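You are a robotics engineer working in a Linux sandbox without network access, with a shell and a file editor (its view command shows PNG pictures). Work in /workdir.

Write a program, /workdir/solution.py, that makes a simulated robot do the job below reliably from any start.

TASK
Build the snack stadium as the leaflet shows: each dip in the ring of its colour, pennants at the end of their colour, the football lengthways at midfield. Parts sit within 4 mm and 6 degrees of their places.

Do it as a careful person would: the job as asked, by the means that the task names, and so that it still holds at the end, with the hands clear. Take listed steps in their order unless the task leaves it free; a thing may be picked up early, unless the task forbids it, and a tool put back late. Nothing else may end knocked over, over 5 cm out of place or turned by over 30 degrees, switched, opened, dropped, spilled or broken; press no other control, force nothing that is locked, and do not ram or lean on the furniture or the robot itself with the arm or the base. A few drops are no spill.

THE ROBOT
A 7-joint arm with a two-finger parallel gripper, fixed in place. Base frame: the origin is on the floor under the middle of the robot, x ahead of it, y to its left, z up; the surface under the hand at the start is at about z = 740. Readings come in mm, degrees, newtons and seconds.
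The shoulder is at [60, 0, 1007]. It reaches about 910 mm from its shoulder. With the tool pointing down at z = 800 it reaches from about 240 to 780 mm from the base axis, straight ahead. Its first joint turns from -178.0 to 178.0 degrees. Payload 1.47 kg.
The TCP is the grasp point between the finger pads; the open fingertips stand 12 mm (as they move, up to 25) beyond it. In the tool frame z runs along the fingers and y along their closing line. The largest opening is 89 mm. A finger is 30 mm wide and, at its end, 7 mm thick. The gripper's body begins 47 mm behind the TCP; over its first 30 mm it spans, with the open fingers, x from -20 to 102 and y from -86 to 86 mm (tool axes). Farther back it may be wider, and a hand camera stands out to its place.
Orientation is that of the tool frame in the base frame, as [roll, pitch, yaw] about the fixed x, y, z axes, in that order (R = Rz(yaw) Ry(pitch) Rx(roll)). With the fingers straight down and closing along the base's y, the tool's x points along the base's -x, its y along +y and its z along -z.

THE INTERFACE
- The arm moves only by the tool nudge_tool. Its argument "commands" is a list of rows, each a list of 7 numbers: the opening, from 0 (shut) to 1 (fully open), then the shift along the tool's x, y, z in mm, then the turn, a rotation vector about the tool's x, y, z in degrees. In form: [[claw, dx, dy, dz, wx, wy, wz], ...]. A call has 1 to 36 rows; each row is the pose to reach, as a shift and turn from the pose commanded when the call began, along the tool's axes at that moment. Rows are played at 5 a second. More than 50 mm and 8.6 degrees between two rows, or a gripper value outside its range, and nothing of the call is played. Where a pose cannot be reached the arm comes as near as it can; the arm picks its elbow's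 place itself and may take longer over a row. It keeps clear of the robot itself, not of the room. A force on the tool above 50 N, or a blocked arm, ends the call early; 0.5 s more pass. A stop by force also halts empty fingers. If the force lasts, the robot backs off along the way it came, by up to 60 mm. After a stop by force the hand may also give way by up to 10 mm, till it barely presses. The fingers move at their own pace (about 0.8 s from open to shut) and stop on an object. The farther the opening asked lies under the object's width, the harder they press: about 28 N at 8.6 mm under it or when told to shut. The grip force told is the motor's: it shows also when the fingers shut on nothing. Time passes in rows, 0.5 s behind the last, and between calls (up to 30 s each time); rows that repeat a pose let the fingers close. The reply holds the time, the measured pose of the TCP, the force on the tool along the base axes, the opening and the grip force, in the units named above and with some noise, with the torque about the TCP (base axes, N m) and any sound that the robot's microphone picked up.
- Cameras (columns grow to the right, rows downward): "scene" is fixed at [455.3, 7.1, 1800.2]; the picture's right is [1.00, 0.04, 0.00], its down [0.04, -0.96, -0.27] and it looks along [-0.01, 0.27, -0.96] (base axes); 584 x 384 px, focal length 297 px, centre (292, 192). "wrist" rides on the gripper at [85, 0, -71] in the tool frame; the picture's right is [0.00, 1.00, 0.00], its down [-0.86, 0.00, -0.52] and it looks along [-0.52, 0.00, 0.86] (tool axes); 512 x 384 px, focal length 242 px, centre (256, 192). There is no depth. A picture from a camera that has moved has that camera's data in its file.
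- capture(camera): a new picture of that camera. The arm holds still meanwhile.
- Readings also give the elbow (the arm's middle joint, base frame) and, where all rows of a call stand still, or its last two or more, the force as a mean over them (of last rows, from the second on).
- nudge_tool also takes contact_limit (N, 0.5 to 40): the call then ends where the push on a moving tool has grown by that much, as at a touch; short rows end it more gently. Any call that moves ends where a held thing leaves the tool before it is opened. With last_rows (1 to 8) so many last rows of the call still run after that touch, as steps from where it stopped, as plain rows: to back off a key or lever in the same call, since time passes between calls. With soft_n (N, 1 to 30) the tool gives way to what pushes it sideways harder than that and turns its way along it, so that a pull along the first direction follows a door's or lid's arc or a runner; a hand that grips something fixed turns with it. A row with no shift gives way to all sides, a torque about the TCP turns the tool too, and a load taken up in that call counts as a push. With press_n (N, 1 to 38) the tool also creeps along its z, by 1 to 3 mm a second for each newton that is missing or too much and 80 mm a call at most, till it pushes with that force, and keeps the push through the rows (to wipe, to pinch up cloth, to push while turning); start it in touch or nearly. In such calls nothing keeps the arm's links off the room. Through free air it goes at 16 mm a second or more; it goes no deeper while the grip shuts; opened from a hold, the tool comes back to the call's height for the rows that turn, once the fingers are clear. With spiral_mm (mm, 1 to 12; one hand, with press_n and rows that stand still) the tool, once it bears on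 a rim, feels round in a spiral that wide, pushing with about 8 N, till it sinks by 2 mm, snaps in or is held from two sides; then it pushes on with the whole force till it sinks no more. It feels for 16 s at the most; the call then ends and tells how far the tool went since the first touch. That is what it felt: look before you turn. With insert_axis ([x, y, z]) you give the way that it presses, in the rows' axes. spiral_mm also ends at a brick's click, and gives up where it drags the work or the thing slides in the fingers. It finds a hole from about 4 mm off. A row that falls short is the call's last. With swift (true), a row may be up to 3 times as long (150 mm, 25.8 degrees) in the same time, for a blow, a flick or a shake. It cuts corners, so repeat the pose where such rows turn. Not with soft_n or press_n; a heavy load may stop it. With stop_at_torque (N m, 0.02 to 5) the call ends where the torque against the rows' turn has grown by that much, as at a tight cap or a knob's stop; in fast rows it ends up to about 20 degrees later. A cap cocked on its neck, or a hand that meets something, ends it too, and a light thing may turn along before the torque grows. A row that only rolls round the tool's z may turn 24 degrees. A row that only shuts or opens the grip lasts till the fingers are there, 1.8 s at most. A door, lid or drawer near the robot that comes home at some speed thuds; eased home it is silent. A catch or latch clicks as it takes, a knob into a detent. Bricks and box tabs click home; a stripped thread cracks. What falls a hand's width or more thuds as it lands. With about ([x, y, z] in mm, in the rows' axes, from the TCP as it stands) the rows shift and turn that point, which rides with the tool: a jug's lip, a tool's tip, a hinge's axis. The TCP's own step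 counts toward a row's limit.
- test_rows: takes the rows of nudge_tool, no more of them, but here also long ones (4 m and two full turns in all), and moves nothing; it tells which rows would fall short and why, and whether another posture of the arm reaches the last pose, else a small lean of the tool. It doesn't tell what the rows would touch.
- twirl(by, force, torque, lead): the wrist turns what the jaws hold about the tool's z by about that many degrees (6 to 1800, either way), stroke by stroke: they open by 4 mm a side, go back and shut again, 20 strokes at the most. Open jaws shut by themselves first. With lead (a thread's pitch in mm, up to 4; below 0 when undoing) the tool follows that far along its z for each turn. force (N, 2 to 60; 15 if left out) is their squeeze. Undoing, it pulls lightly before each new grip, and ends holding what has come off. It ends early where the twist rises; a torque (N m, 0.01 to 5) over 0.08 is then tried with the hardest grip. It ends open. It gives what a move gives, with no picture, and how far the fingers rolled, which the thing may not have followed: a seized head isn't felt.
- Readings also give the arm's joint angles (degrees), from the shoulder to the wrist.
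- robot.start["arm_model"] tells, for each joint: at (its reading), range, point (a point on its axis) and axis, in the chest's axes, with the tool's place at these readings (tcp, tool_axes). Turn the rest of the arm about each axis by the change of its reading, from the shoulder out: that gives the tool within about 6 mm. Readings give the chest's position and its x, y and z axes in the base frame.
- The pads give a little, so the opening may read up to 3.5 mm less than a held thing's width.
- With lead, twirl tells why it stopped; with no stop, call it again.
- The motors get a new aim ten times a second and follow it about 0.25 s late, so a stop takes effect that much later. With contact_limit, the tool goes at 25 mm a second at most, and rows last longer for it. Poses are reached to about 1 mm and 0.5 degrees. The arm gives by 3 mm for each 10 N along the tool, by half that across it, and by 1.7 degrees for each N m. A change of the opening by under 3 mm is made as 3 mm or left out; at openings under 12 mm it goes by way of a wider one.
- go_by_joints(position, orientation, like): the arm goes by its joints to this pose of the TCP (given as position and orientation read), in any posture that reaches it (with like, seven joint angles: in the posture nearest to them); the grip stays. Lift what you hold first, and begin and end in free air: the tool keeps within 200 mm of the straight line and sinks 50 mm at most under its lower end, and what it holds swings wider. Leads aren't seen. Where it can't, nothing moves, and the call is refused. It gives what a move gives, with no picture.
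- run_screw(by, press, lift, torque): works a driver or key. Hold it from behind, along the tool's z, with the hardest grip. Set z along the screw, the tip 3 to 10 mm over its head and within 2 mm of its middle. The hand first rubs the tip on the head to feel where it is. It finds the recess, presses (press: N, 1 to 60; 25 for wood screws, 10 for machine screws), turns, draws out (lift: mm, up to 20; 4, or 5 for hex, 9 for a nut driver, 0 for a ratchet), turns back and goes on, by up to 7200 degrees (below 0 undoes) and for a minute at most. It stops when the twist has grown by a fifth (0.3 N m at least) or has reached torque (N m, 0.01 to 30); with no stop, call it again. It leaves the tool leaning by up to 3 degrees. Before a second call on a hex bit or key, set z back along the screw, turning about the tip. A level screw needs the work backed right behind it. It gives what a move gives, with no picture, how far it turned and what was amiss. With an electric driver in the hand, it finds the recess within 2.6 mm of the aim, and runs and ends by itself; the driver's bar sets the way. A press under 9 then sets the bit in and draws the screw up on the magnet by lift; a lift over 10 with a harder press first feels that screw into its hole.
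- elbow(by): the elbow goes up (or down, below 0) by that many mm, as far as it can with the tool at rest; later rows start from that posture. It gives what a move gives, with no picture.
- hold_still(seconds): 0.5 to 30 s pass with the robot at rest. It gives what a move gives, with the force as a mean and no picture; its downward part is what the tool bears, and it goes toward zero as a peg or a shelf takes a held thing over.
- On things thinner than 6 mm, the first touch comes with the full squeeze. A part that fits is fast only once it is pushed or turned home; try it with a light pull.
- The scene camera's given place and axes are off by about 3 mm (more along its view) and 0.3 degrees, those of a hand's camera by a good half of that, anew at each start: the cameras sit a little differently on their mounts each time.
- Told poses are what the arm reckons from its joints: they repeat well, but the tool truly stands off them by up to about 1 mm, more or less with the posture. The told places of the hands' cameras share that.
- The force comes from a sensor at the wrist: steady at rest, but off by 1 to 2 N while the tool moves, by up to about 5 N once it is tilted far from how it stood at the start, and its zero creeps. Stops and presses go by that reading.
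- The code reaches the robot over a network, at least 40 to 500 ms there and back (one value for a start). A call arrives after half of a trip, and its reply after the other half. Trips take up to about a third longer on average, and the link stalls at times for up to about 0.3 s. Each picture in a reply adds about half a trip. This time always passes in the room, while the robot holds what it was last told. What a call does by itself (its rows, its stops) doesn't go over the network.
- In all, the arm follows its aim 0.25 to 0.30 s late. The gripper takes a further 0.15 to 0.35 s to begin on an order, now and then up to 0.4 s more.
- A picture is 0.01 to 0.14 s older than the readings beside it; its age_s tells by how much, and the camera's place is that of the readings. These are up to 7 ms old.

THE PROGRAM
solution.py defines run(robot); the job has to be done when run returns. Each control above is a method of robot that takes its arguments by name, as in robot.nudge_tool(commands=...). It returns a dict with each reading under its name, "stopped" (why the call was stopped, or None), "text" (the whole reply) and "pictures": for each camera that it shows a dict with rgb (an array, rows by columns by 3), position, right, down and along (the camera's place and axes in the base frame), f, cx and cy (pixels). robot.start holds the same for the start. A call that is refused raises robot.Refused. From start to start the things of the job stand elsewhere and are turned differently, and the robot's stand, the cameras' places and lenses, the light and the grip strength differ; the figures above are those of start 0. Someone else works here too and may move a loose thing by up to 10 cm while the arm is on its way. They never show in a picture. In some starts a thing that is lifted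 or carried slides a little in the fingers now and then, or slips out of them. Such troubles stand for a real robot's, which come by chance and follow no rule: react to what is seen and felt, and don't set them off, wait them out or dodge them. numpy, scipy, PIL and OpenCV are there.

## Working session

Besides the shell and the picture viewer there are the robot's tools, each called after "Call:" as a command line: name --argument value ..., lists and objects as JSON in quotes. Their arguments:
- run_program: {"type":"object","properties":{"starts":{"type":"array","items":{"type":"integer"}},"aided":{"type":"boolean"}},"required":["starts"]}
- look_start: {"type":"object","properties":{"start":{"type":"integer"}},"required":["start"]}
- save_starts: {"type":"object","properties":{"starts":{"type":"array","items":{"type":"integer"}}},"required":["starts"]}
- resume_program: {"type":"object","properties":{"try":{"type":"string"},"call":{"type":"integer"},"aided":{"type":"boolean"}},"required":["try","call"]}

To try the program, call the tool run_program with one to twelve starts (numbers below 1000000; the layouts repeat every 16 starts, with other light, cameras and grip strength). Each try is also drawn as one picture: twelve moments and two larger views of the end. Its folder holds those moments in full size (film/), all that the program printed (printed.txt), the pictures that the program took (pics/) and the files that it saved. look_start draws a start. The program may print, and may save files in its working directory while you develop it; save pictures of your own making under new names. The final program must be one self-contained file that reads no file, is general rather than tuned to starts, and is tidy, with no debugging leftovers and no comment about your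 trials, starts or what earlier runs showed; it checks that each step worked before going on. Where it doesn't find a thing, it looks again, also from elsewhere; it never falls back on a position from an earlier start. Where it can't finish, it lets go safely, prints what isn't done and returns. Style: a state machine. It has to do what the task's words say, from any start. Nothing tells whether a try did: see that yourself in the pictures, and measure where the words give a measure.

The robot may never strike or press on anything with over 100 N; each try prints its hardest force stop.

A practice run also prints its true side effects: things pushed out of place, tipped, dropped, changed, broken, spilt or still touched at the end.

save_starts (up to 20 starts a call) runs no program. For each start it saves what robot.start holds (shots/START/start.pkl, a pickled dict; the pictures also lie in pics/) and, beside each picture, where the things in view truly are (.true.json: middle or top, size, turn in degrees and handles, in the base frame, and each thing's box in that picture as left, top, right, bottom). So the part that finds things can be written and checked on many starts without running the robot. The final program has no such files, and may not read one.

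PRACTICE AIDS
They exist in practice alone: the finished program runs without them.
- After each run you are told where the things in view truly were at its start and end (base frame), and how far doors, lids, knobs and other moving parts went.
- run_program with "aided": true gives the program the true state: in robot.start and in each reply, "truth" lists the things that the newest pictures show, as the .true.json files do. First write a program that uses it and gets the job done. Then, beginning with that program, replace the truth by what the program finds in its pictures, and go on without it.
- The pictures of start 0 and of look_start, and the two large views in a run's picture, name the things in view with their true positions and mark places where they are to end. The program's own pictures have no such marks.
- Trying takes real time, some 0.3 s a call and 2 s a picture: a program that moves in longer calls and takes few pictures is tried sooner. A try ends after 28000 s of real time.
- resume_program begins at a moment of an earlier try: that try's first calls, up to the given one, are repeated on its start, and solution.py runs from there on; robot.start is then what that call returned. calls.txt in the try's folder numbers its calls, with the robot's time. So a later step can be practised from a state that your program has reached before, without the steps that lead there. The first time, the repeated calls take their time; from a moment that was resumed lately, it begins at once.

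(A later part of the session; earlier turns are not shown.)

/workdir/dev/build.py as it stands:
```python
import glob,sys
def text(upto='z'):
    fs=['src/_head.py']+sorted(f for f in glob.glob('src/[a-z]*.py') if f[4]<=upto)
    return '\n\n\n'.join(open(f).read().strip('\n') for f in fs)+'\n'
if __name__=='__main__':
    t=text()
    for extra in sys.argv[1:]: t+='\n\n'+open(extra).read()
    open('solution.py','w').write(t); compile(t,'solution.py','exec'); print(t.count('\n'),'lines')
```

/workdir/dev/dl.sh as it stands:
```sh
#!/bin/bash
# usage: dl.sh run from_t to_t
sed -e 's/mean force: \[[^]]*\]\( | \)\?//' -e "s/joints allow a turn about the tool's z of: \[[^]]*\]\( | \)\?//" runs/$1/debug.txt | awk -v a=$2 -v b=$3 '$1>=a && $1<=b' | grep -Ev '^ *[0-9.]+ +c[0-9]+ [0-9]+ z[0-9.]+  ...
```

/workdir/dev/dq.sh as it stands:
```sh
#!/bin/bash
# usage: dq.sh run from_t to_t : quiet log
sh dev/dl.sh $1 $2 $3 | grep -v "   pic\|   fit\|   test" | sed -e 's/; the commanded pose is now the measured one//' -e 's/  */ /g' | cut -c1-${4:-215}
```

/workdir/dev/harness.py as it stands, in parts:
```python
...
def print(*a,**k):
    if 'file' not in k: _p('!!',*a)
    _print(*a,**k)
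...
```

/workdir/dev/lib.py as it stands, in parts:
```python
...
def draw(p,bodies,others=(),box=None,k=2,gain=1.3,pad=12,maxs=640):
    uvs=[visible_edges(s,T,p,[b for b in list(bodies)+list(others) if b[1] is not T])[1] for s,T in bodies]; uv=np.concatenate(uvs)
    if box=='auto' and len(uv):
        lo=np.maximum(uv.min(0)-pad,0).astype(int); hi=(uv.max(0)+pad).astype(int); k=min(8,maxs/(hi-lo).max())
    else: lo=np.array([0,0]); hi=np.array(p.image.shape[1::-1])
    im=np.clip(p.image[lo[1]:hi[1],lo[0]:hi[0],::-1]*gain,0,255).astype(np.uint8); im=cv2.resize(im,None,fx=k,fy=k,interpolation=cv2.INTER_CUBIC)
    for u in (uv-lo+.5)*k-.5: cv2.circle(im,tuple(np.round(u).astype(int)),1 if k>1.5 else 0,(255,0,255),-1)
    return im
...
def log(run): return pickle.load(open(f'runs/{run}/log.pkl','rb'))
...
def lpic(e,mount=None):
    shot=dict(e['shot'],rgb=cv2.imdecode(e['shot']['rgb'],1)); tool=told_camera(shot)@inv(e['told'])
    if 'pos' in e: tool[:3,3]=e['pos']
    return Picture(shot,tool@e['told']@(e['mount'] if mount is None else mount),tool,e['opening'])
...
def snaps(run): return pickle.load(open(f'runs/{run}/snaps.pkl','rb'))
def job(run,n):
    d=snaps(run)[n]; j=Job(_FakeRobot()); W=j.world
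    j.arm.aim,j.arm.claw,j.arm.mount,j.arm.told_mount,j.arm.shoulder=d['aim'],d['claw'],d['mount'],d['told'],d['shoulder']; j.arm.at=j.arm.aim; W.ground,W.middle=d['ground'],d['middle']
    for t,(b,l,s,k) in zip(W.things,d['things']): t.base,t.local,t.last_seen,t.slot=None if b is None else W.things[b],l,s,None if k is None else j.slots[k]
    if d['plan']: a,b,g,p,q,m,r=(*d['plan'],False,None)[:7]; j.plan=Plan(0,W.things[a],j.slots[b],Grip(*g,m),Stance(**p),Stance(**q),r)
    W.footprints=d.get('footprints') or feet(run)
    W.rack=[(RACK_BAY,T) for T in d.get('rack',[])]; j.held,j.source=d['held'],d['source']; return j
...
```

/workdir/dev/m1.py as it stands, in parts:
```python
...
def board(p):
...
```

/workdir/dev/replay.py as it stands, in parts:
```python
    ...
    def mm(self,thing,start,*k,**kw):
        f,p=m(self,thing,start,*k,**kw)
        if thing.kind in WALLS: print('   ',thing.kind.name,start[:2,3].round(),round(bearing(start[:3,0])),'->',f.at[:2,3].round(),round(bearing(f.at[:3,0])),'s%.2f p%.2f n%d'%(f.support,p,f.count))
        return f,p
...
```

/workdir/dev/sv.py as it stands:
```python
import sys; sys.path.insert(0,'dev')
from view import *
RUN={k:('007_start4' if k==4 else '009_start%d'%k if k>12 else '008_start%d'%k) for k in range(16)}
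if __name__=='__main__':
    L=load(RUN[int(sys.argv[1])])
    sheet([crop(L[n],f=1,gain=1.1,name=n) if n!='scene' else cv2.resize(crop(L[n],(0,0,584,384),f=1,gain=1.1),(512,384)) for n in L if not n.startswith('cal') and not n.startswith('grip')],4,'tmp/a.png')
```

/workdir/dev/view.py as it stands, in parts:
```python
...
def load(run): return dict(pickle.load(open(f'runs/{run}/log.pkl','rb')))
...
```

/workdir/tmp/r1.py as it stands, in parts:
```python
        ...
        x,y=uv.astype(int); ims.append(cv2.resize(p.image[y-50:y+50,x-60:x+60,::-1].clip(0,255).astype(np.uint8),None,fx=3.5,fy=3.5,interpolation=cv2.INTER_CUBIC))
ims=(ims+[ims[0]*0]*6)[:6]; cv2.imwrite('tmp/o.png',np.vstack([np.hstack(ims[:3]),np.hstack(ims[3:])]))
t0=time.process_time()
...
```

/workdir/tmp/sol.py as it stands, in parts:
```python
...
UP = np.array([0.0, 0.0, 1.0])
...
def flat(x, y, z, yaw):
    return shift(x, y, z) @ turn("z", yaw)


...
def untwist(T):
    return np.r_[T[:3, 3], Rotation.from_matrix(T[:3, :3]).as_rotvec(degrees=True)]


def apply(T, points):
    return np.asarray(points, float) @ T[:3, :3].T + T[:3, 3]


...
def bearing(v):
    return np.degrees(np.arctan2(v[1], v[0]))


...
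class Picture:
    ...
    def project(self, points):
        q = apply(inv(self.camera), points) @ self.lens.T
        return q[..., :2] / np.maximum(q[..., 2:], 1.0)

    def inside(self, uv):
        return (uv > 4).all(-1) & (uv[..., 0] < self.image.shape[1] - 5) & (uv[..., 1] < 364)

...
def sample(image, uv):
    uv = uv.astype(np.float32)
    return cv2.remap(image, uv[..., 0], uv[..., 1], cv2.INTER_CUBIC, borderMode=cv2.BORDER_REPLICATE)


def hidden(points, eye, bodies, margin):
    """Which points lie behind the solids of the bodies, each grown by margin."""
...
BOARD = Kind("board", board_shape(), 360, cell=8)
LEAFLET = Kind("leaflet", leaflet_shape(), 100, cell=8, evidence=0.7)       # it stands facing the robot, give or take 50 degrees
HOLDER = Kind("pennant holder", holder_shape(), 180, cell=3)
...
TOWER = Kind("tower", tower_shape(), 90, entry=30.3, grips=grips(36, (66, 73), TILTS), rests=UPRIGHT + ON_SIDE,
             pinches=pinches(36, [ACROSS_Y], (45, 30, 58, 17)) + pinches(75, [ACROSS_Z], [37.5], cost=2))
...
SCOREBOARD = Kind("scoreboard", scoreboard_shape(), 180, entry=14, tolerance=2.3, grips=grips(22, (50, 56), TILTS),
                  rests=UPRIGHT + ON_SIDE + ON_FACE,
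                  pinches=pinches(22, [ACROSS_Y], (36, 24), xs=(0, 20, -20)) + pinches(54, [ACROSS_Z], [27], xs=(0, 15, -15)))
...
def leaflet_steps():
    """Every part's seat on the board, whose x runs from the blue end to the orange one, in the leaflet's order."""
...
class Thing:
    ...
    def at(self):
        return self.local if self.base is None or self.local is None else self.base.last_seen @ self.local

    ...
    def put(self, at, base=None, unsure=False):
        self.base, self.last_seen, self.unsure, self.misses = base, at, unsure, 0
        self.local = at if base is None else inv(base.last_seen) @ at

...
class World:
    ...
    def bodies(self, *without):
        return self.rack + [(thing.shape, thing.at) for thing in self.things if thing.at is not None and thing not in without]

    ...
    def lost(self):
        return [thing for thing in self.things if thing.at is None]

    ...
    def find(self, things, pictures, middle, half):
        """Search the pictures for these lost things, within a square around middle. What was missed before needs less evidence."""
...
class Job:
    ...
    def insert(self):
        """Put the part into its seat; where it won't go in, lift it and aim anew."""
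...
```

```bash
cd /workdir; cat tmp/b1.out | tail -24 | tr '\n' ' '; echo; echo == 25; sh dev/dq.sh 045_start25 1180 1600 170 | grep -v "pic \|   test" | head -70
```

```text
021_start4 [] 030_start7 [] 028_start8 skip FileNotFoundError(2, 'No such file or directory') 030_start9 [] 029_start10 skip FileNotFoundError(2, 'No such file or directory') 030_start11 [] 026_start5 [] 026_start6 [] 030_start12 [] 030_start13 [] 030_start14 [] 032_start16 [] 032_start17 [] 031_start18 [] 031_start19 [] 031_start20 [] 032_start21 [] 032_start22 [] 032_start23 [] 032_start24 [] 044_start25 [] 043_start26 [] 043_start27 [] 043_start28 [] 
== 25
1205.2 hunt red dip 70 pics 5 None cpu 5 []
1205.2 hunt red dip 170 pics 5 [480.1 81.3 767. ] u[-0.19 0.17 0.97] marks [0.] cpu 9 [([480.0, 83.0, 770.0], 0)]
1205.2 lost [] cpu 15.0
1205.2 CHOOSE call 577 [ -9 -9 8 127 7 62 85]
1205.2 EXAMINE call 577
1245.3 hunt red dip 25 pics 5 None cpu 5 []
1245.3 CHOOSE call 593 [ 72 -9 -54 131 -15 54 -84]
1245.3 SEARCH call 593
1275.6 hunt red dip 70 pics 5 None cpu 6 []
1275.6 hunt red dip 170 pics 5 None cpu 11 []
1275.6 lost ['red dip'] cpu 17.6
1275.6 SURVEY call 609
1336.9 lost ['red dip'] cpu 0.8
1336.9 LOCATE call 632
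1336.9 hunt red dip 250 pics 11 [ 856.9 94.9 1022.4] u[-0.41 0.03 -0.91] marks [0.] cpu 23 []
1336.9 lost [] cpu 25.9
1336.9 CHOOSE call 632 [ 66 -10 -19 128 -7 29 5]
1336.9 EXAMINE call 632
1378.4 hunt red dip 25 pics 3 None cpu 2 []
1378.4 CHOOSE call 642 [-22 32 16 68 46 59 -79]
1378.4 SEARCH call 642
1393.9 hunt red dip 70 pics 3 [882. 102.7 996.9] u[-0.75 0.05 -0.66] marks [0.] cpu 3 []
1393.9 lost [] cpu 3.9
1393.9 CHOOSE call 652 [ 76 66 -70 93 13 30 67]
1393.9 UNWIND call 652 [ 76 66 -70 93 13 30 67]
1406.5 CHOOSE call 654 [ 16 -15 0 114 0 81 0]
1406.5 EXAMINE call 654
1421.1 hunt red dip 25 pics 3 None cpu 2 []
1421.1 CHOOSE call 664 [ 58 52 -63 65 0 49 60]
1421.1 UNWIND call 664 [ 58 52 -63 65 0 49 60]
1430.1 CHOOSE call 666 [ 13 -15 0 114 0 81 0]
1430.1 SEARCH call 666
1444.6 hunt red dip 70 pics 3 None cpu 4 []
1444.6 hunt red dip 170 pics 3 None cpu 7 []
1444.6 lost ['red dip'] cpu 11.3
1444.6 SURVEY call 676
1467.9 c682 11 z1042.8 F[0.1, 0.6, 0.6] M[-0.06, 0.06, -0.07] w88.8 g0 out of reach, approached as far as the arm can: row 4 (row 4: the arm would meet the robot's body; 
1467.9 !! Interrupted in SURVEY: the arm fell short
1467.9 RECOVER call 682
1470.6 CHOOSE call 684 [ 160 52 -175 158 7 42 -6]
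1470.6 UNWIND call 684 [ 160 52 -175 158 7 42 -6]
1477.4 CHOOSE call 686 [-14 -15 0 114 0 81 0]
1477.4 SURVEY call 686
1516.5 lost ['red dip'] cpu 0.8
1516.5 LOCATE call 709
1516.5 hunt red dip 250 pics 11 [ 850.7 -137.6 1017. ] u[-0.42 0.03 -0.91] marks [0.] cpu 21 []
1516.5 lost [] cpu 23.7
1516.5 CHOOSE call 709 [ 0 -15 -51 127 -23 31 16]
1516.5 EXAMINE call 709
1556.5 hunt red dip 25 pics 3 None cpu 3 []
1556.5 CHOOSE call 719 [-40 32 18 69 45 58 -80]
1556.5 SEARCH call 719
1572.7 hunt red dip 70 pics 3 [1041.3 -179.6 770. ] u[-0.78 0.06 -0.62] marks [0.] cpu 4 []
1572.7 lost [] cpu 4.6
1572.7 CHOOSE call 729 [ 60 56 -71 91 3 36 68]
1572.7 UNWIND call 729 [ 60 56 -71 91 3 36 68]
1585.0 CHOOSE call 731 [ 0 -15 0 114 0 81 0]
1585.0 EXAMINE call 731
1586.5 hunt red dip 25 pics 0 None cpu 1 []
1586.5 CHOOSE call 732 [ 0 -15 0 114 0 81 0]
1586.5 SEARCH call 732
1589.3 !! Traceback (most recent call last):
```

```bash
cd /workdir && echo == 31; sh dev/dq.sh 045_start31 0 700 200 | grep -v "pic " | cut -c1-220 | head -40
```

```text
== 31
 0.0 SURVEY call 0
 42.8 lost ['pennant holder', 'long wall', 'long wall', 'short wall', 'short wall', 'goal post', 'goal post', 'scoreboard', 'blue pennant', 'orange pennant', 'orange pennant', 'blue pennant', 'tower',
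 42.8 CALIBRATE call 23
 78.7 mount [-0.41 -1.23 0.24 0.2 0.04 -0.12] table 739.9398785412843
 78.7 LOCATE call 33
 78.7 lost ['pennant holder', 'goal post', 'tower', 'tower', 'tower', 'tower'] cpu 76.4
 78.7 SURVEY call 33
 147.1 lost ['pennant holder', 'goal post', 'tower', 'tower', 'tower', 'tower'] cpu 0.8
 147.1 LOCATE call 56
 147.1 lost ['goal post', 'tower', 'tower', 'tower'] cpu 21.9
 147.1 SURVEY call 56
 207.7 lost ['goal post', 'tower', 'tower', 'tower'] cpu 0.9
 207.7 LOCATE call 79
 207.7 hunt goal post 250 pics 11 None cpu 22 []
 207.7 hunt tower 250 pics 11 None cpu 26 []
 207.7 hunt tower 250 pics 11 None cpu 24 []
 207.7 lost ['goal post', 'tower', 'tower'] cpu 85.5
 207.7 CHOOSE call 79 [-67 -74 63 121 87 81 -48]
 207.7 UNWIND call 79 [-67 -74 63 121 87 81 -48]
 240.4 !! Interrupted in UNWIND: it found no way there; nothing moved
 240.4 RECOVER call 80
 243.3 CHOOSE call 82 [-68 -64 55 109 52 111 -47]
 243.3 the green dip at (62, 74) on the board cost 17.9 grip 2.6 pick 5.2 place 0.2 open 69/69 at [ 1.07 -0. 48.35] w 49 REST [282. 340. 738.] u[-0. -0. 1.] back 0 0 pick [ 4. 435. 788. 54. -0. 30.] p
 243.3 APPROACH call 118
 268.9 CHOOSE call 123 [-101 -73 98 110 46 81 -80]
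 268.9 UNWIND call 123 [-101 -73 98 110 46 81 -80]
 277.3 CHOOSE call 125 [ 5 -15 0 114 0 81 0]
 277.3 SEARCH call 125
 306.7 hunt green dip 70 pics 5 [664.7 11.2 766.7] u[ 0.8 -0.04 0.59] marks [0.] cpu 6 []
 306.7 lost ['goal post', 'tower', 'tower'] cpu 14.0
 306.7 CHOOSE call 141 [ 58 -8 -40 124 -11 63 -82]
 306.7 EXAMINE call 141
 346.6 hunt green dip 25 pics 5 None cpu 4 []
 346.6 CHOOSE call 157 [ 39 42 -59 86 42 74 73]
 346.6 SEARCH call 157
 374.9 hunt green dip 70 pics 5 None cpu 6 []
 374.9 hunt green dip 170 pics 5 None cpu 10 []
 374.9 lost ['goal post', 'tower', 'green dip'] cpu 23.1
 374.9 SURVEY call 173
 438.6 lost ['goal post', 'tower', 'green dip'] cpu 0.8
```

View /workdir/runs/045_start31/film.png

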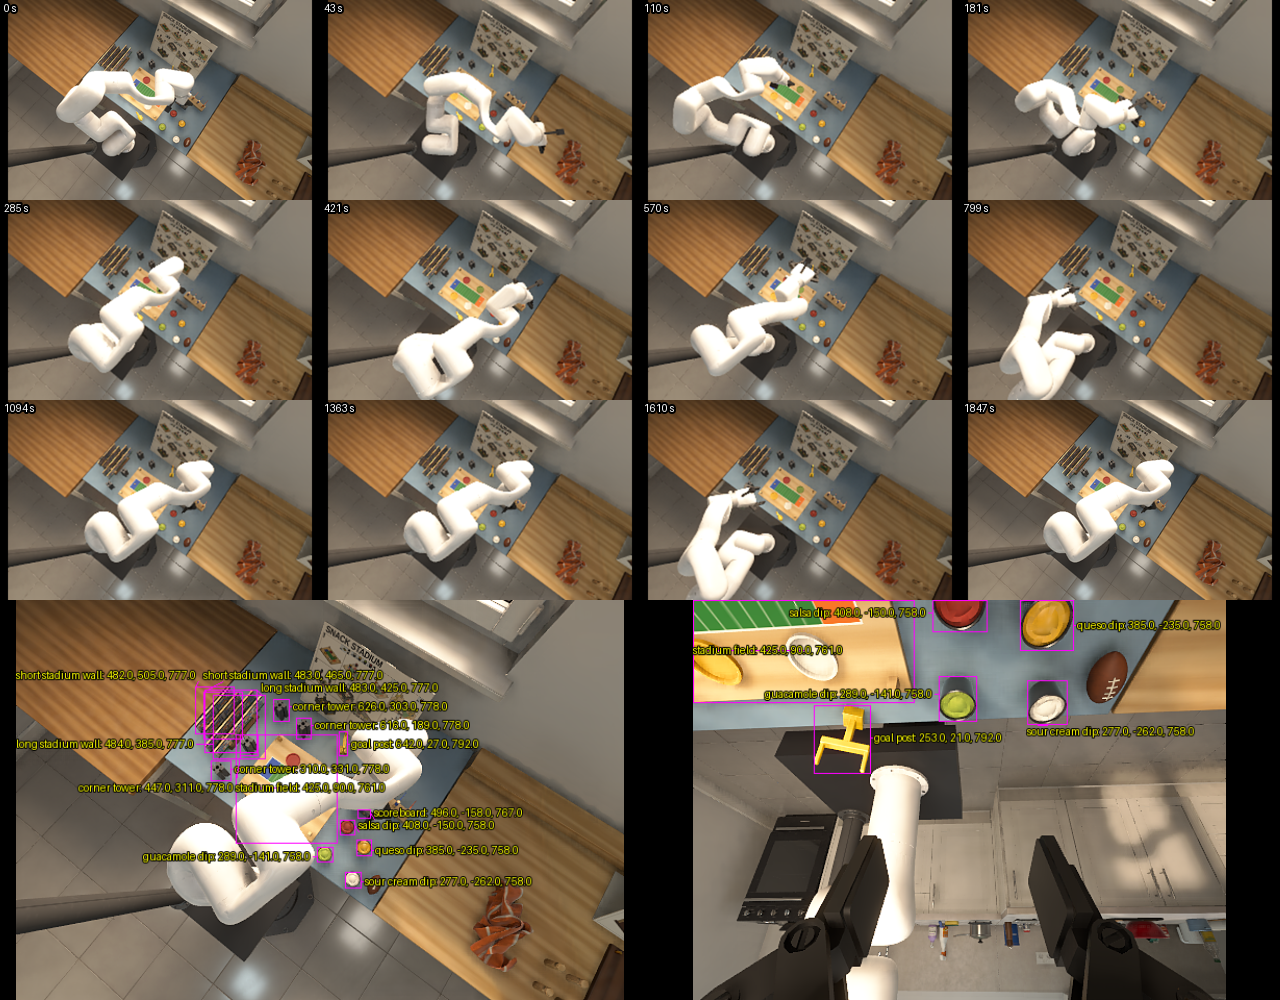

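```bash
cd /workdir && cat > tmp/r2.py <<'E'
import sys; sys.path.insert(0,'dev')
from replay import *
run=sys.argv[1]; L=log(run); S=snaps(run); j=job(run,min(k for k in S if S[k]['state']=='choose')); mount=j.arm.mount; print(untwist(mount),j.world.middle,untwist(j.world.ground),untwist(j.world.things[1].at))
W=World(leaflet_steps(),j.world.middle); W.ground=j.world.ground; W.board.put(W.ground); W.things[1].put(j.world.things[1].at)
pics=[lpic(e,mount) for e in L[:16]]
m=World.measure
def mm(self,thing,start,*k,**kw):
    f,p=m(self,thing,start,*k,**kw)
    print('   ',thing.kind.name,start[:2,3].round(),round(bearing(start[:3,0])),'->',f.at[:2,3].round(),round(bearing(f.at[:3,0])),'s%.2f p%.2f n%d'%(f.support,p,f.count)) if f.support>.33 else 0
    return f,p
World.measure=mm
W.find(W.lost(),pics,W.middle,600); print([t.kind.name for t in W.lost()])
cv2.imwrite('tmp/o.png',np.vstack([np.hstack([draw(p,W.bodies(),k=1,gain=1) for p in pics[k:k+3]]) for k in (0,3)]))
E
python tmp/r2.py 045_start31
```

```text
[-0.41 -1.23  0.24  0.2   0.04 -0.12] [434.06 -17.45 740.  ] [423.8   90.38 739.94   0.26   0.04 -89.93] [229.91 -29.38 739.12   0.26   0.03 -90.07]
    pennant holder [ 566. -218.] -97 -> [ 567. -220.] -95 s0.81 p0.22 n1436
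    pennant holder [-115.   61.] -92 -> [-118.   60.] -90 s0.51 p0.52 n176
    pennant holder [218. 400.] -87 -> [208. 399.] -90 s0.40 p0.24 n738
    pennant holder [   2. -251.] -92 -> [  -2. -253.] -90 s0.43 p0.32 n246
    pennant holder [218. 433.] -87 -> [208. 435.] -90 s0.35 p0.24 n716
    long wall [482. 385.] -179 -> [482. 385.] -179 s0.93 p0.68 n2422
    long wall [482. 424.] -179 -> [482. 425.] -179 s0.82 p0.61 n2162
    long wall [443. 505.] -179 -> [441. 504.] -179 s0.60 p0.58 n1402
    long wall [518. 505.] -179 -> [521. 505.] -179 s0.55 p0.55 n1596
    long wall [-40.  19.] -164 -> [-39.  16.] -163 s0.59 p0.26 n572
    long wall [518. 466.] -179 -> [522. 465.] -179 s0.54 p0.29 n1873
    long wall [491. 466.] -179 -> [492. 465.] -179 s0.54 p0.31 n1809
    long wall [446. 466.] -179 -> [441. 464.] -179 s0.62 p0.32 n1648
    short wall [482. 505.] -178 -> [481. 504.] -179 s0.74 p0.72 n1158
    short wall [482. 466.] -178 -> [481. 465.] -179 s0.88 p0.40 n1009
    short wall [  38. -233.] -90 -> [  36. -236.] -90 s0.42 p0.39 n451
    short wall [-73.  10.] -165 -> [-67.   7.] -163 s0.61 p0.25 n398
    short wall [950. 376.] -156 -> [947. 379.] -156 s0.37 p0.19 n576
    short wall [56. 43.] -165 -> [53. 45.] -163 s0.44 p0.34 n612
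    short wall [ 89. -35.] -156 -> [ 89. -36.] -159 s0.62 p0.39 n391
    goal post [642.  27.] -62 -> [641.  27.] -63 s0.81 p0.60 n2894
    goal post [434. 461.] -88 -> [436. 462.] -89 s0.46 p0.09 n971
    goal post [530. 423.] -88 -> [531. 424.] -89 s0.38 p0.09 n1080
    goal post [506. 423.] -88 -> [506. 424.] -89 s0.45 p0.09 n1098
    goal post [450. 461.] -88 -> [451. 460.] -89 s0.47 p0.10 n939
    goal post [418. 461.] -88 -> [419. 463.] -91 s0.48 p0.09 n892
    goal post [492. 423.] -88 -> [491. 425.] -90 s0.45 p0.08 n1102
    goal post [410. 381.] -88 -> [418. 385.] -89 s0.57 p0.08 n1292
    scoreboard [-2. 45.] -164 -> [-0. 43.] -163 s0.46 p0.67 n389
    scoreboard [ 30. -75.] -157 -> [ 30. -73.] -159 s0.59 p0.63 n376
    scoreboard [ 494. -157.] -95 -> [ 494. -157.] -93 s0.86 p0.35 n1671
    blue pennant [ 572. -157.] -2 -> [ 573. -157.] -5 s0.70 p0.37 n1875
    blue pennant [ 564. -241.] -2 -> [ 565. -240.] -6 s0.72 p0.33 n1660
    blue pennant [ 568. -199.] -92 -> [ 569. -198.] -92 s0.57 p0.24 n1655
    blue pennant [ 560. -283.] 78 -> [ 561. -282.] 78 s0.58 p0.22 n1349
    blue pennant [762.  61.] 28 -> [763.  60.] 27 s0.33 p0.25 n1251
    blue pennant [1000. -141.] -97 -> [ 998. -142.] -98 s0.46 p0.22 n419
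    blue pennant [950.  77.] -167 -> [949.  77.] -168 s0.47 p0.24 n559
    orange pennant [ 568. -199.] -2 -> [ 569. -198.] -6 s0.76 p0.54 n1676
    orange pennant [ 560. -283.] -2 -> [ 561. -282.] -5 s0.75 p0.53 n1209
    orange pennant [928. 277.] -27 -> [927. 275.] -26 s0.35 p0.47 n403
    orange pennant [950.  77.] -27 -> [950.  77.] -27 s0.44 p0.29 n530
    orange pennant [1000. -141.] 113 -> [ 999. -143.] 112 s0.47 p0.24 n385
    tower [308. 331.] -104 -> [309. 331.] -103 s0.91 p0.15 n1857
    tower [626. 303.] -104 -> [624. 303.] -103 s0.82 p0.13 n2854
    tower [616. 189.] -115 -> [615. 190.] -108 s0.85 p0.12 n3884
    tower [628. 199.] -104 -> [616. 190.] -106 s0.64 p0.13 n3861
    tower [446. 311.] -92 -> [446. 311.] -87 s0.83 p0.09 n2905
    football [ 306. -331.] -166 -> [ 305. -332.] -172 s1.00 p0.69 n112
    football [442. 451.] 178 -> [443. 450.] 179 s0.45 p0.57 n25
    football [430. 453.] 178 -> [432. 453.] 179 s0.36 p0.66 n26
    football [466. 439.] -10 -> [467. 439.] -9 s0.35 p0.52 n97
    football [526. 445.] 178 -> [526. 444.] 178 s0.46 p0.48 n60
    football [476. 401.] -174 -> [476. 401.] -174 s0.44 p0.46 n87
    red dip [ 410. -149.] -92 -> [ 407. -149.] -93 s0.71 p0.44 n1555
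    red dip [494. 149.] -92 -> [494. 150.] -93 s0.50 p0.56 n1491
    green dip [494.  31.] -92 -> [494.  32.] -92 s0.45 p0.56 n1711
    yellow dip [ 384. -235.] -92 -> [ 384. -234.] -95 s0.75 p0.56 n1011
    white dip [ 276. -261.] -92 -> [ 275. -261.] -92 s0.65 p0.53 n324
['goal post', 'tower', 'tower', 'tower', 'tower']
```

View /workdir/tmp/o.png

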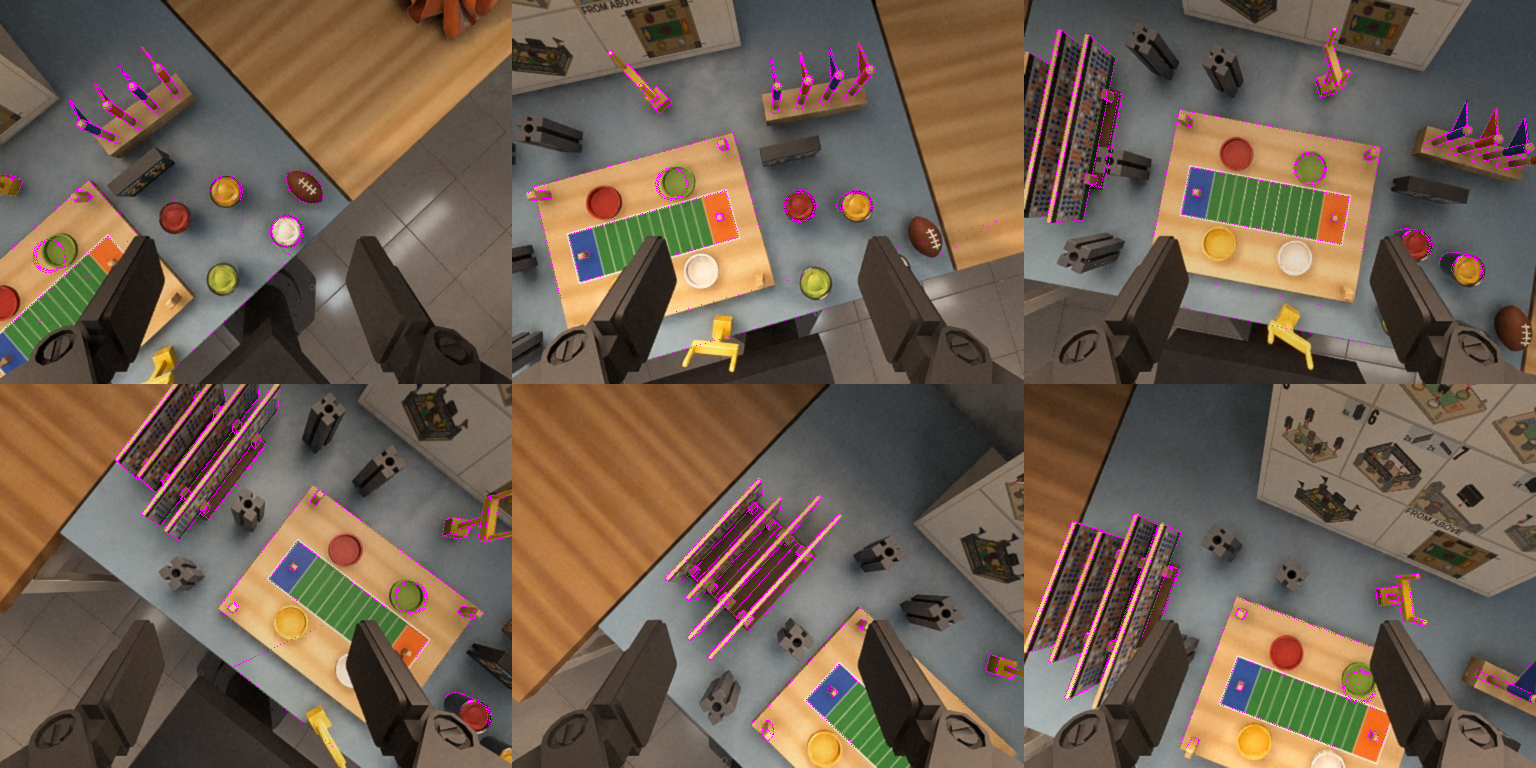

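```bash
cd /workdir && cat > tmp/b4.py <<'E'
import sys,glob; sys.path.insert(0,'dev')
from lib import *
runs={}
for r in sorted(glob.glob('runs/0*/log.pkl')):
    r=r.split('/')[1]
    if int(r[:3])>=20 and not 33<=int(r[:3])<=42:
        try:
            S=snaps(r)
            if 0 in S and any(d['state']=='choose' for d in S.values()): runs[int(r.split('start')[1])]=r
        except Exception: pass
def col(pics,pts,others=()):
    seen=[]
    for q in pics:
        uv=q.project(pts); sh=q.inside(uv)&~hidden(pts+UP,q.eye,list(others)+q.fingers,.5)
        if sh.any(): seen.extend(sample(q.image,uv[None,sh])[0])
    return np.median(seen,0) if len(seen) else np.full(3,np.nan)
out={}
for n,r in sorted(runs.items()):
    L=log(r); S=snaps(r); j=job(r,min(k for k in S if S[k]['state']=='choose')); W=j.world; pics=[lpic(e,j.arm.mount) for e in L[:16]]
    if n==31:
        W.things[2].put(flat(567,-220,740,-95)); W.things[1].put(flat(745,75,740,-90))
        for t,(x,y,a) in zip([t for t in W.things if t.kind is TOWER],[(309,331,-103),(624,303,-103),(615,190,-108),(446,311,-87)]): t.put(flat(x,y,740,a))
    d={}
    for paint,spots,w in BOARD.shape.spots: d['b'+paint]=col(pics,apply(W.board.at,spots))
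    for k in (TOWER,HOLDER,LEAFLET,SCOREBOARD):
        P=[apply(t.at,s) for t in W.things if t.kind is k and t.at is not None for _,s,w in k.shape.spots if w>0]
        d[k.name]=col(pics,np.concatenate(P)) if P else np.full(3,np.nan)
    d['band']=np.median([p.image[374:382,200:312].reshape(-1,3) for p in pics],(0,1))
    d['fing']=np.median([p.image[300:340,128:150].reshape(-1,3) for p in pics],(0,1))
    out[n]=d
pickle.dump(out,open('tmp/b4.pkl','wb'))
E
python tmp/b4.py 2>&1 | tail -3; cat > tmp/b5.py <<'E'
import pickle,numpy as np
np.set_printoptions(precision=2,suppress=True,linewidth=200)
D=pickle.load(open('tmp/b4.pkl','rb')); K=list(next(iter(D.values())))
def t(c): l=np.log(c+15); return np.array([l[0]-l[1],l[2]-l[1],l.mean()])
A={k:np.array([t(d[k]) for d in D.values()]) for k in K}; M={k:np.nanmedian(A[k],0) for k in K}
print({k:np.round(np.nanmedian([d[k] for d in D.values()],0)).astype(int).tolist() for k in K})
show=['bwood','bwhite','bgrass','band','fing','tower','pennant holder','leaflet']; print(show)
for i,n in enumerate(D): print('%2d'%n,' | '.join('%5.2f %5.2f %5.2f'%tuple(A[k][i]-M[k]) for k in show))
E
python tmp/b5.py
```

```text
{'bred': [148, 56, 46], 'bgreen': [113, 135, 59], 'byellow': [206, 157, 45], 'bwhite': [214, 210, 192], 'bgrass': [57, 119, 60], 'bblue': [48, 76, 146], 'borange': [215, 105, 41], 'bwood': [189, 164, 119], 'tower': [85, 86, 86], 'pennant holder': [153, 126, 87], 'leaflet': [147, 142, 127], 'scoreboard': [53, 52, 50], 'band': [137, 133, 120], 'fing': [35, 33, 28]}
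['bwood', 'bwhite', 'bgrass', 'band', 'fing', 'tower', 'pennant holder', 'leaflet']
 4 -0.02 -0.00  0.19 | -0.02  0.03  0.15 |  0.00 -0.02  0.21 |  0.05  0.01  0.35 | -0.01  0.00  0.21 | -0.00 -0.02  0.13 | -0.02  0.01  0.23 | -0.01  0.00  0.30
 5  0.01 -0.02 -0.04 |  0.01 -0.02 -0.11 |  0.05  0.00 -0.05 | -0.01  0.01 -0.03 | -0.00 -0.01 -0.06 |  0.00 -0.02  0.01 |  0.02 -0.04 -0.08 |  0.02 -0.02 -0.02
 6 -0.02 -0.01  0.03 | -0.02  0.01 -0.00 | -0.04 -0.00 -0.01 | -0.12 -0.02 -0.33 | -0.03  0.02  0.13 | -0.03  0.02 -0.08 | -0.01 -0.01  0.03 | -0.01  0.01  0.12
 7 -0.04  0.01 -0.00 | -0.03 -0.00 -0.09 | -0.00  0.02 -0.00 | -0.00  0.04  0.19 | -0.04  0.00 -0.03 | -0.05  0.00  0.01 | -0.04 -0.01  0.04 | -0.03 -0.01  0.04
 8  0.01 -0.04 -0.11 |  0.01 -0.02 -0.13 | -0.01 -0.04 -0.13 | -0.08 -0.09 -0.41 |  0.01 -0.03 -0.03 | -0.00 -0.02 -0.17 |  0.03 -0.06 -0.07 |  0.04 -0.04 -0.11
 9  0.03 -0.03 -0.12 |  0.03 -0.01 -0.13 |  0.06  0.02 -0.11 | -0.02 -0.16 -0.36 |  0.03 -0.00 -0.08 |  0.01  0.01 -0.21 |  0.04 -0.02 -0.01 |  0.04 -0.03  0.00
10 -0.00  0.02 -0.17 |  0.03 -0.03  0.04 |  0.06  0.03 -0.15 |  0.02 -0.04  0.13 |  0.04 -0.02  0.09 |  0.02 -0.01 -0.03 |  0.00  0.03 -0.21 | -0.00  0.04 -0.19
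11 -0.01  0.00  0.00 |  0.00  0.00 -0.06 |  0.02  0.01 -0.00 |  0.03 -0.02 -0.45 |  0.00 -0.01 -0.04 | -0.00 -0.00  0.03 | -0.00  0.00 -0.03 |  0.00 -0.00 -0.02
12  0.01 -0.00 -0.10 |  0.02 -0.00 -0.20 |  0.00 -0.03 -0.10 |  0.04  0.03  0.24 |  0.02  0.00 -0.12 |  0.02  0.00 -0.05 |  0.01  0.02 -0.27 |  0.01  0.01 -0.32
13  0.00  0.00 -0.24 |  0.01  0.02 -0.20 | -0.10 -0.05 -0.28 | -0.10  0.03 -0.70 | -0.01  0.02 -0.19 | -0.00  0.03 -0.21 |  0.01  0.03 -0.29 | -0.00  0.03 -0.35
14  0.02  0.00  0.07 |  0.03 -0.00  0.00 |  0.07  0.02  0.08 | -0.05 -0.17 -0.32 |  0.02  0.00  0.11 |  0.02  0.00  0.08 |  0.03 -0.01  0.06 |  0.04 -0.01  0.07
16  0.00  0.02  0.21 | -0.00  0.02  0.15 |  0.04  0.03  0.25 |  0.06  0.01  0.16 |  0.02  0.01  0.16 |  0.01  0.01  0.22 | -0.00  0.00  0.17 |  0.01  0.02  0.13
17  0.01 -0.03 -0.07 | -0.01  0.00  0.08 | -0.10 -0.16  0.06 | -0.02  0.07  0.54 | -0.00 -0.03  0.08 |  0.01 -0.03 -0.03 |  0.01 -0.04 -0.07 | -0.00 -0.03  0.02
18 -0.05  0.07  0.10 | -0.05  0.07  0.04 | -0.08  0.04  0.08 | -0.20  0.00 -0.25 | -0.06  0.07  0.16 | -0.05  0.07 -0.05 | -0.06  0.05  0.18 | -0.04  0.07  0.24
19 -0.02  0.01 -0.01 | -0.01  0.00 -0.06 |  0.00  0.01  0.00 | -0.00 -0.10 -0.58 | -0.02  0.01 -0.06 | -0.02  0.01 -0.01 | -0.02  0.01 -0.07 | -0.02  0.03 -0.08
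20 -0.01  0.01  0.03 | -0.00  0.01 -0.04 |  0.01  0.02  0.03 |  0.05 -0.04  0.03 |  0.01  0.00 -0.02 | -0.01  0.01  0.07 | -0.01  0.00  0.05 |  0.00  0.01  0.08
21 -0.01  0.04  0.10 | -0.01  0.05  0.09 | -0.04  0.02  0.09 | -0.00  0.09  0.59 | -0.02  0.06  0.21 | -0.02  0.06  0.12 | -0.02  0.03  0.10 | -0.02  0.04  0.16
22 -0.03  0.02  0.12 | -0.03  0.02  0.09 |  0.01  0.01  0.15 |  0.00  0.05  0.59 | -0.04  0.01  0.12 | -0.03  0.00  0.12 | -0.05  0.00  0.08 | -0.04  0.04  0.16
23  0.01 -0.07  0.06 |  0.01 -0.04  0.05 |  0.02 -0.07  0.07 |  0.04 -0.02  0.33 |  0.02 -0.08  0.00 |  0.01 -0.05  0.10 |  0.02 -0.05  0.03 |  0.01 -0.07 -0.29
24  0.00 -0.03  0.23 |  0.01 -0.03  0.12 | -0.04 -0.10  0.17 |  0.04 -0.00  0.51 |  0.02 -0.05  0.09 |  0.02 -0.04  0.27 |  0.03 -0.05  0.05 |  0.04 -0.06 -0.00
25  0.03 -0.03 -0.16 |  0.02 -0.01 -0.20 | -0.03 -0.08 -0.18 |  0.00  0.07  0.33 |  0.02 -0.02 -0.14 |  0.03 -0.02 -0.19 |  0.01  0.01 -0.37 |  0.01 -0.01 -0.34
29 -0.02 -0.05 -0.15 | -0.01 -0.03 -0.14 | -0.05 -0.07 -0.15 |  0.02 -0.01  0.22 | -0.02 -0.04 -0.11 | -0.01 -0.02 -0.01 | -0.01 -0.02 -0.27 | -0.01 -0.04 -0.27
30  0.06 -0.08 -0.14 |  0.06 -0.06  0.03 | -0.06 -0.17 -0.06 |  0.03 -0.03 -0.28 |  0.04 -0.07 -0.05 |  0.05 -0.05 -0.04 |  0.06 -0.05 -0.24 |  0.06 -0.06 -0.15
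31  0.08 -0.09  0.06 |  0.06 -0.06  0.04 |  0.12 -0.11  0.05 |  0.02 -0.11 -0.23 |  0.09 -0.06  0.04 |  0.11 -0.09  0.08 |  0.10 -0.07 -0.14 |  0.08 -0.07 -0.20
32 -0.03  0.03 -0.04 | -0.03  0.04 -0.06 | -0.04  0.04 -0.04 | -0.08  0.03 -0.20 | -0.03  0.02 -0.00 | -0.05  0.05 -0.10 | -0.02  0.01  0.01 | -0.03  0.02  0.00
33 -0.09  0.02  0.33 | -0.03  0.06  0.18 | -0.05 -0.08  0.30 | -0.01  0.01 -0.41 | -0.00 -0.00  0.16 |  0.00 -0.01  0.31 | -0.02 -0.00  0.22 | -0.01  0.00  0.20
```

```bash
cd /workdir && cat > tmp/b6.py <<'E'
import sys,glob; sys.path.insert(0,'dev')
from lib import *
D=pickle.load(open('tmp/b4.pkl','rb')); F={}
for n in D:
    r=[x.split('/')[1] for x in sorted(glob.glob('runs/0*_start%d/log.pkl'%n)) if not 33<=int(x[5:8])<=42][-1]
    pics=[lpic(e) for e in log(r)[:11]]
    m=cv2.erode(1-pics[0].clear,np.ones((21,21)))>0; m[355:]=0; m[:20]=0; m[:,:20]=0; m[:,-20:]=0
    px=np.concatenate([p.image[m] for p in pics]); F[n]=(np.median(px,0),np.exp(np.log(px+1).mean(0)))
    if n==31: cv2.imwrite('tmp/o.png',(pics[2].image[...,::-1]*np.where(m,2.5,.6)[...,None]).clip(0,255).astype(np.uint8))
def t(c): l=np.log(c+15); return np.array([l[0]-l[1],l[2]-l[1],l.mean()])
for k in (0,1):
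  ref=np.median([f[k] for f in F.values()],0); print('ref',ref)
  for pc,pl in ((0,0),(1,0),(1,.7),(1,1),(.8,.7)):
    out=[]
    for name in ('tower','pennant holder','leaflet','scoreboard','bwood','bblue'):
        R=[]
        for n,d in D.items():
            g=np.log(ref/F[n][k]); g=np.exp(pc*(g-g.mean())+pl*g.mean()); R.append(t(d[name]*g))
        R=np.array(R); out.append('%s sd%s mx%s'%(name[:5],np.nanstd(R,0).round(2),np.nanmax(abs(R-np.nanmedian(R,0)),0).round(2)))
    print(pc,pl,' '.join(out[:4]))
E
python tmp/b6.py
```

```text
ref [38.96 37.42 35.59]
0 0 tower sd[0.03 0.03 0.13] mx[0.11 0.09 0.31] penna sd[0.03 0.03 0.16] mx[0.1  0.07 0.37] leafl sd[0.03 0.04 0.18] mx[0.08 0.07 0.35] score sd[0.02 0.03 0.18] mx[0.05 0.08 0.45]
1 0 tower sd[0.01 0.01 0.13] mx[0.03 0.04 0.31] penna sd[0.02 0.03 0.16] mx[0.07 0.08 0.37] leafl sd[0.02 0.03 0.18] mx[0.07 0.08 0.35] score sd[0.02 0.02 0.18] mx[0.06 0.06 0.45]
1 0.7 tower sd[0.01 0.01 0.11] mx[0.03 0.04 0.3 ] penna sd[0.02 0.03 0.15] mx[0.07 0.08 0.43] leafl sd[0.02 0.03 0.18] mx[0.07 0.07 0.46] score sd[0.02 0.02 0.16] mx[0.06 0.06 0.54]
1 1 tower sd[0.01 0.01 0.12] mx[0.03 0.04 0.38] penna sd[0.02 0.03 0.17] mx[0.07 0.08 0.54] leafl sd[0.02 0.03 0.2 ] mx[0.07 0.07 0.54] score sd[0.02 0.02 0.17] mx[0.06 0.06 0.59]
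0.8 0.7 tower sd[0.01 0.01 0.11] mx[0.03 0.04 0.3 ] penna sd[0.02 0.02 0.15] mx[0.06 0.07 0.43] leafl sd[0.02 0.02 0.18] mx[0.07 0.07 0.46] score sd[0.01 0.02 0.16] mx[0.05 0.05 0.54]
ref [40.15 38.31 36.92]
0 0 tower sd[0.03 0.03 0.13] mx[0.11 0.09 0.31] penna sd[0.03 0.03 0.16] mx[0.1  0.07 0.37] leafl sd[0.03 0.04 0.18] mx[0.08 0.07 0.35] score sd[0.02 0.03 0.18] mx[0.05 0.08 0.45]
1 0 tower sd[0.01 0.01 0.13] mx[0.01 0.03 0.31] penna sd[0.02 0.03 0.16] mx[0.05 0.07 0.37] leafl sd[0.02 0.03 0.18] mx[0.05 0.08 0.35] score sd[0.02 0.02 0.18] mx[0.06 0.07 0.45]
1 0.7 tower sd[0.01 0.01 0.12] mx[0.01 0.03 0.33] penna sd[0.02 0.03 0.16] mx[0.04 0.08 0.44] leafl sd[0.02 0.03 0.19] mx[0.05 0.08 0.46] score sd[0.02 0.02 0.17] mx[0.06 0.06 0.55]
1 1 tower sd[0.01 0.01 0.14] mx[0.01 0.03 0.41] penna sd[0.02 0.03 0.18] mx[0.04 0.08 0.54] leafl sd[0.02 0.03 0.21] mx[0.05 0.08 0.56] score sd[0.02 0.02 0.18] mx[0.06 0.06 0.59]
0.8 0.7 tower sd[0.01 0.01 0.12] mx[0.01 0.02 0.33] penna sd[0.02 0.02 0.16] mx[0.04 0.07 0.44] leafl sd[0.02 0.02 0.19] mx[0.05 0.07 0.46] score sd[0.01 0.02 0.17] mx[0.04 0.05 0.55]
```

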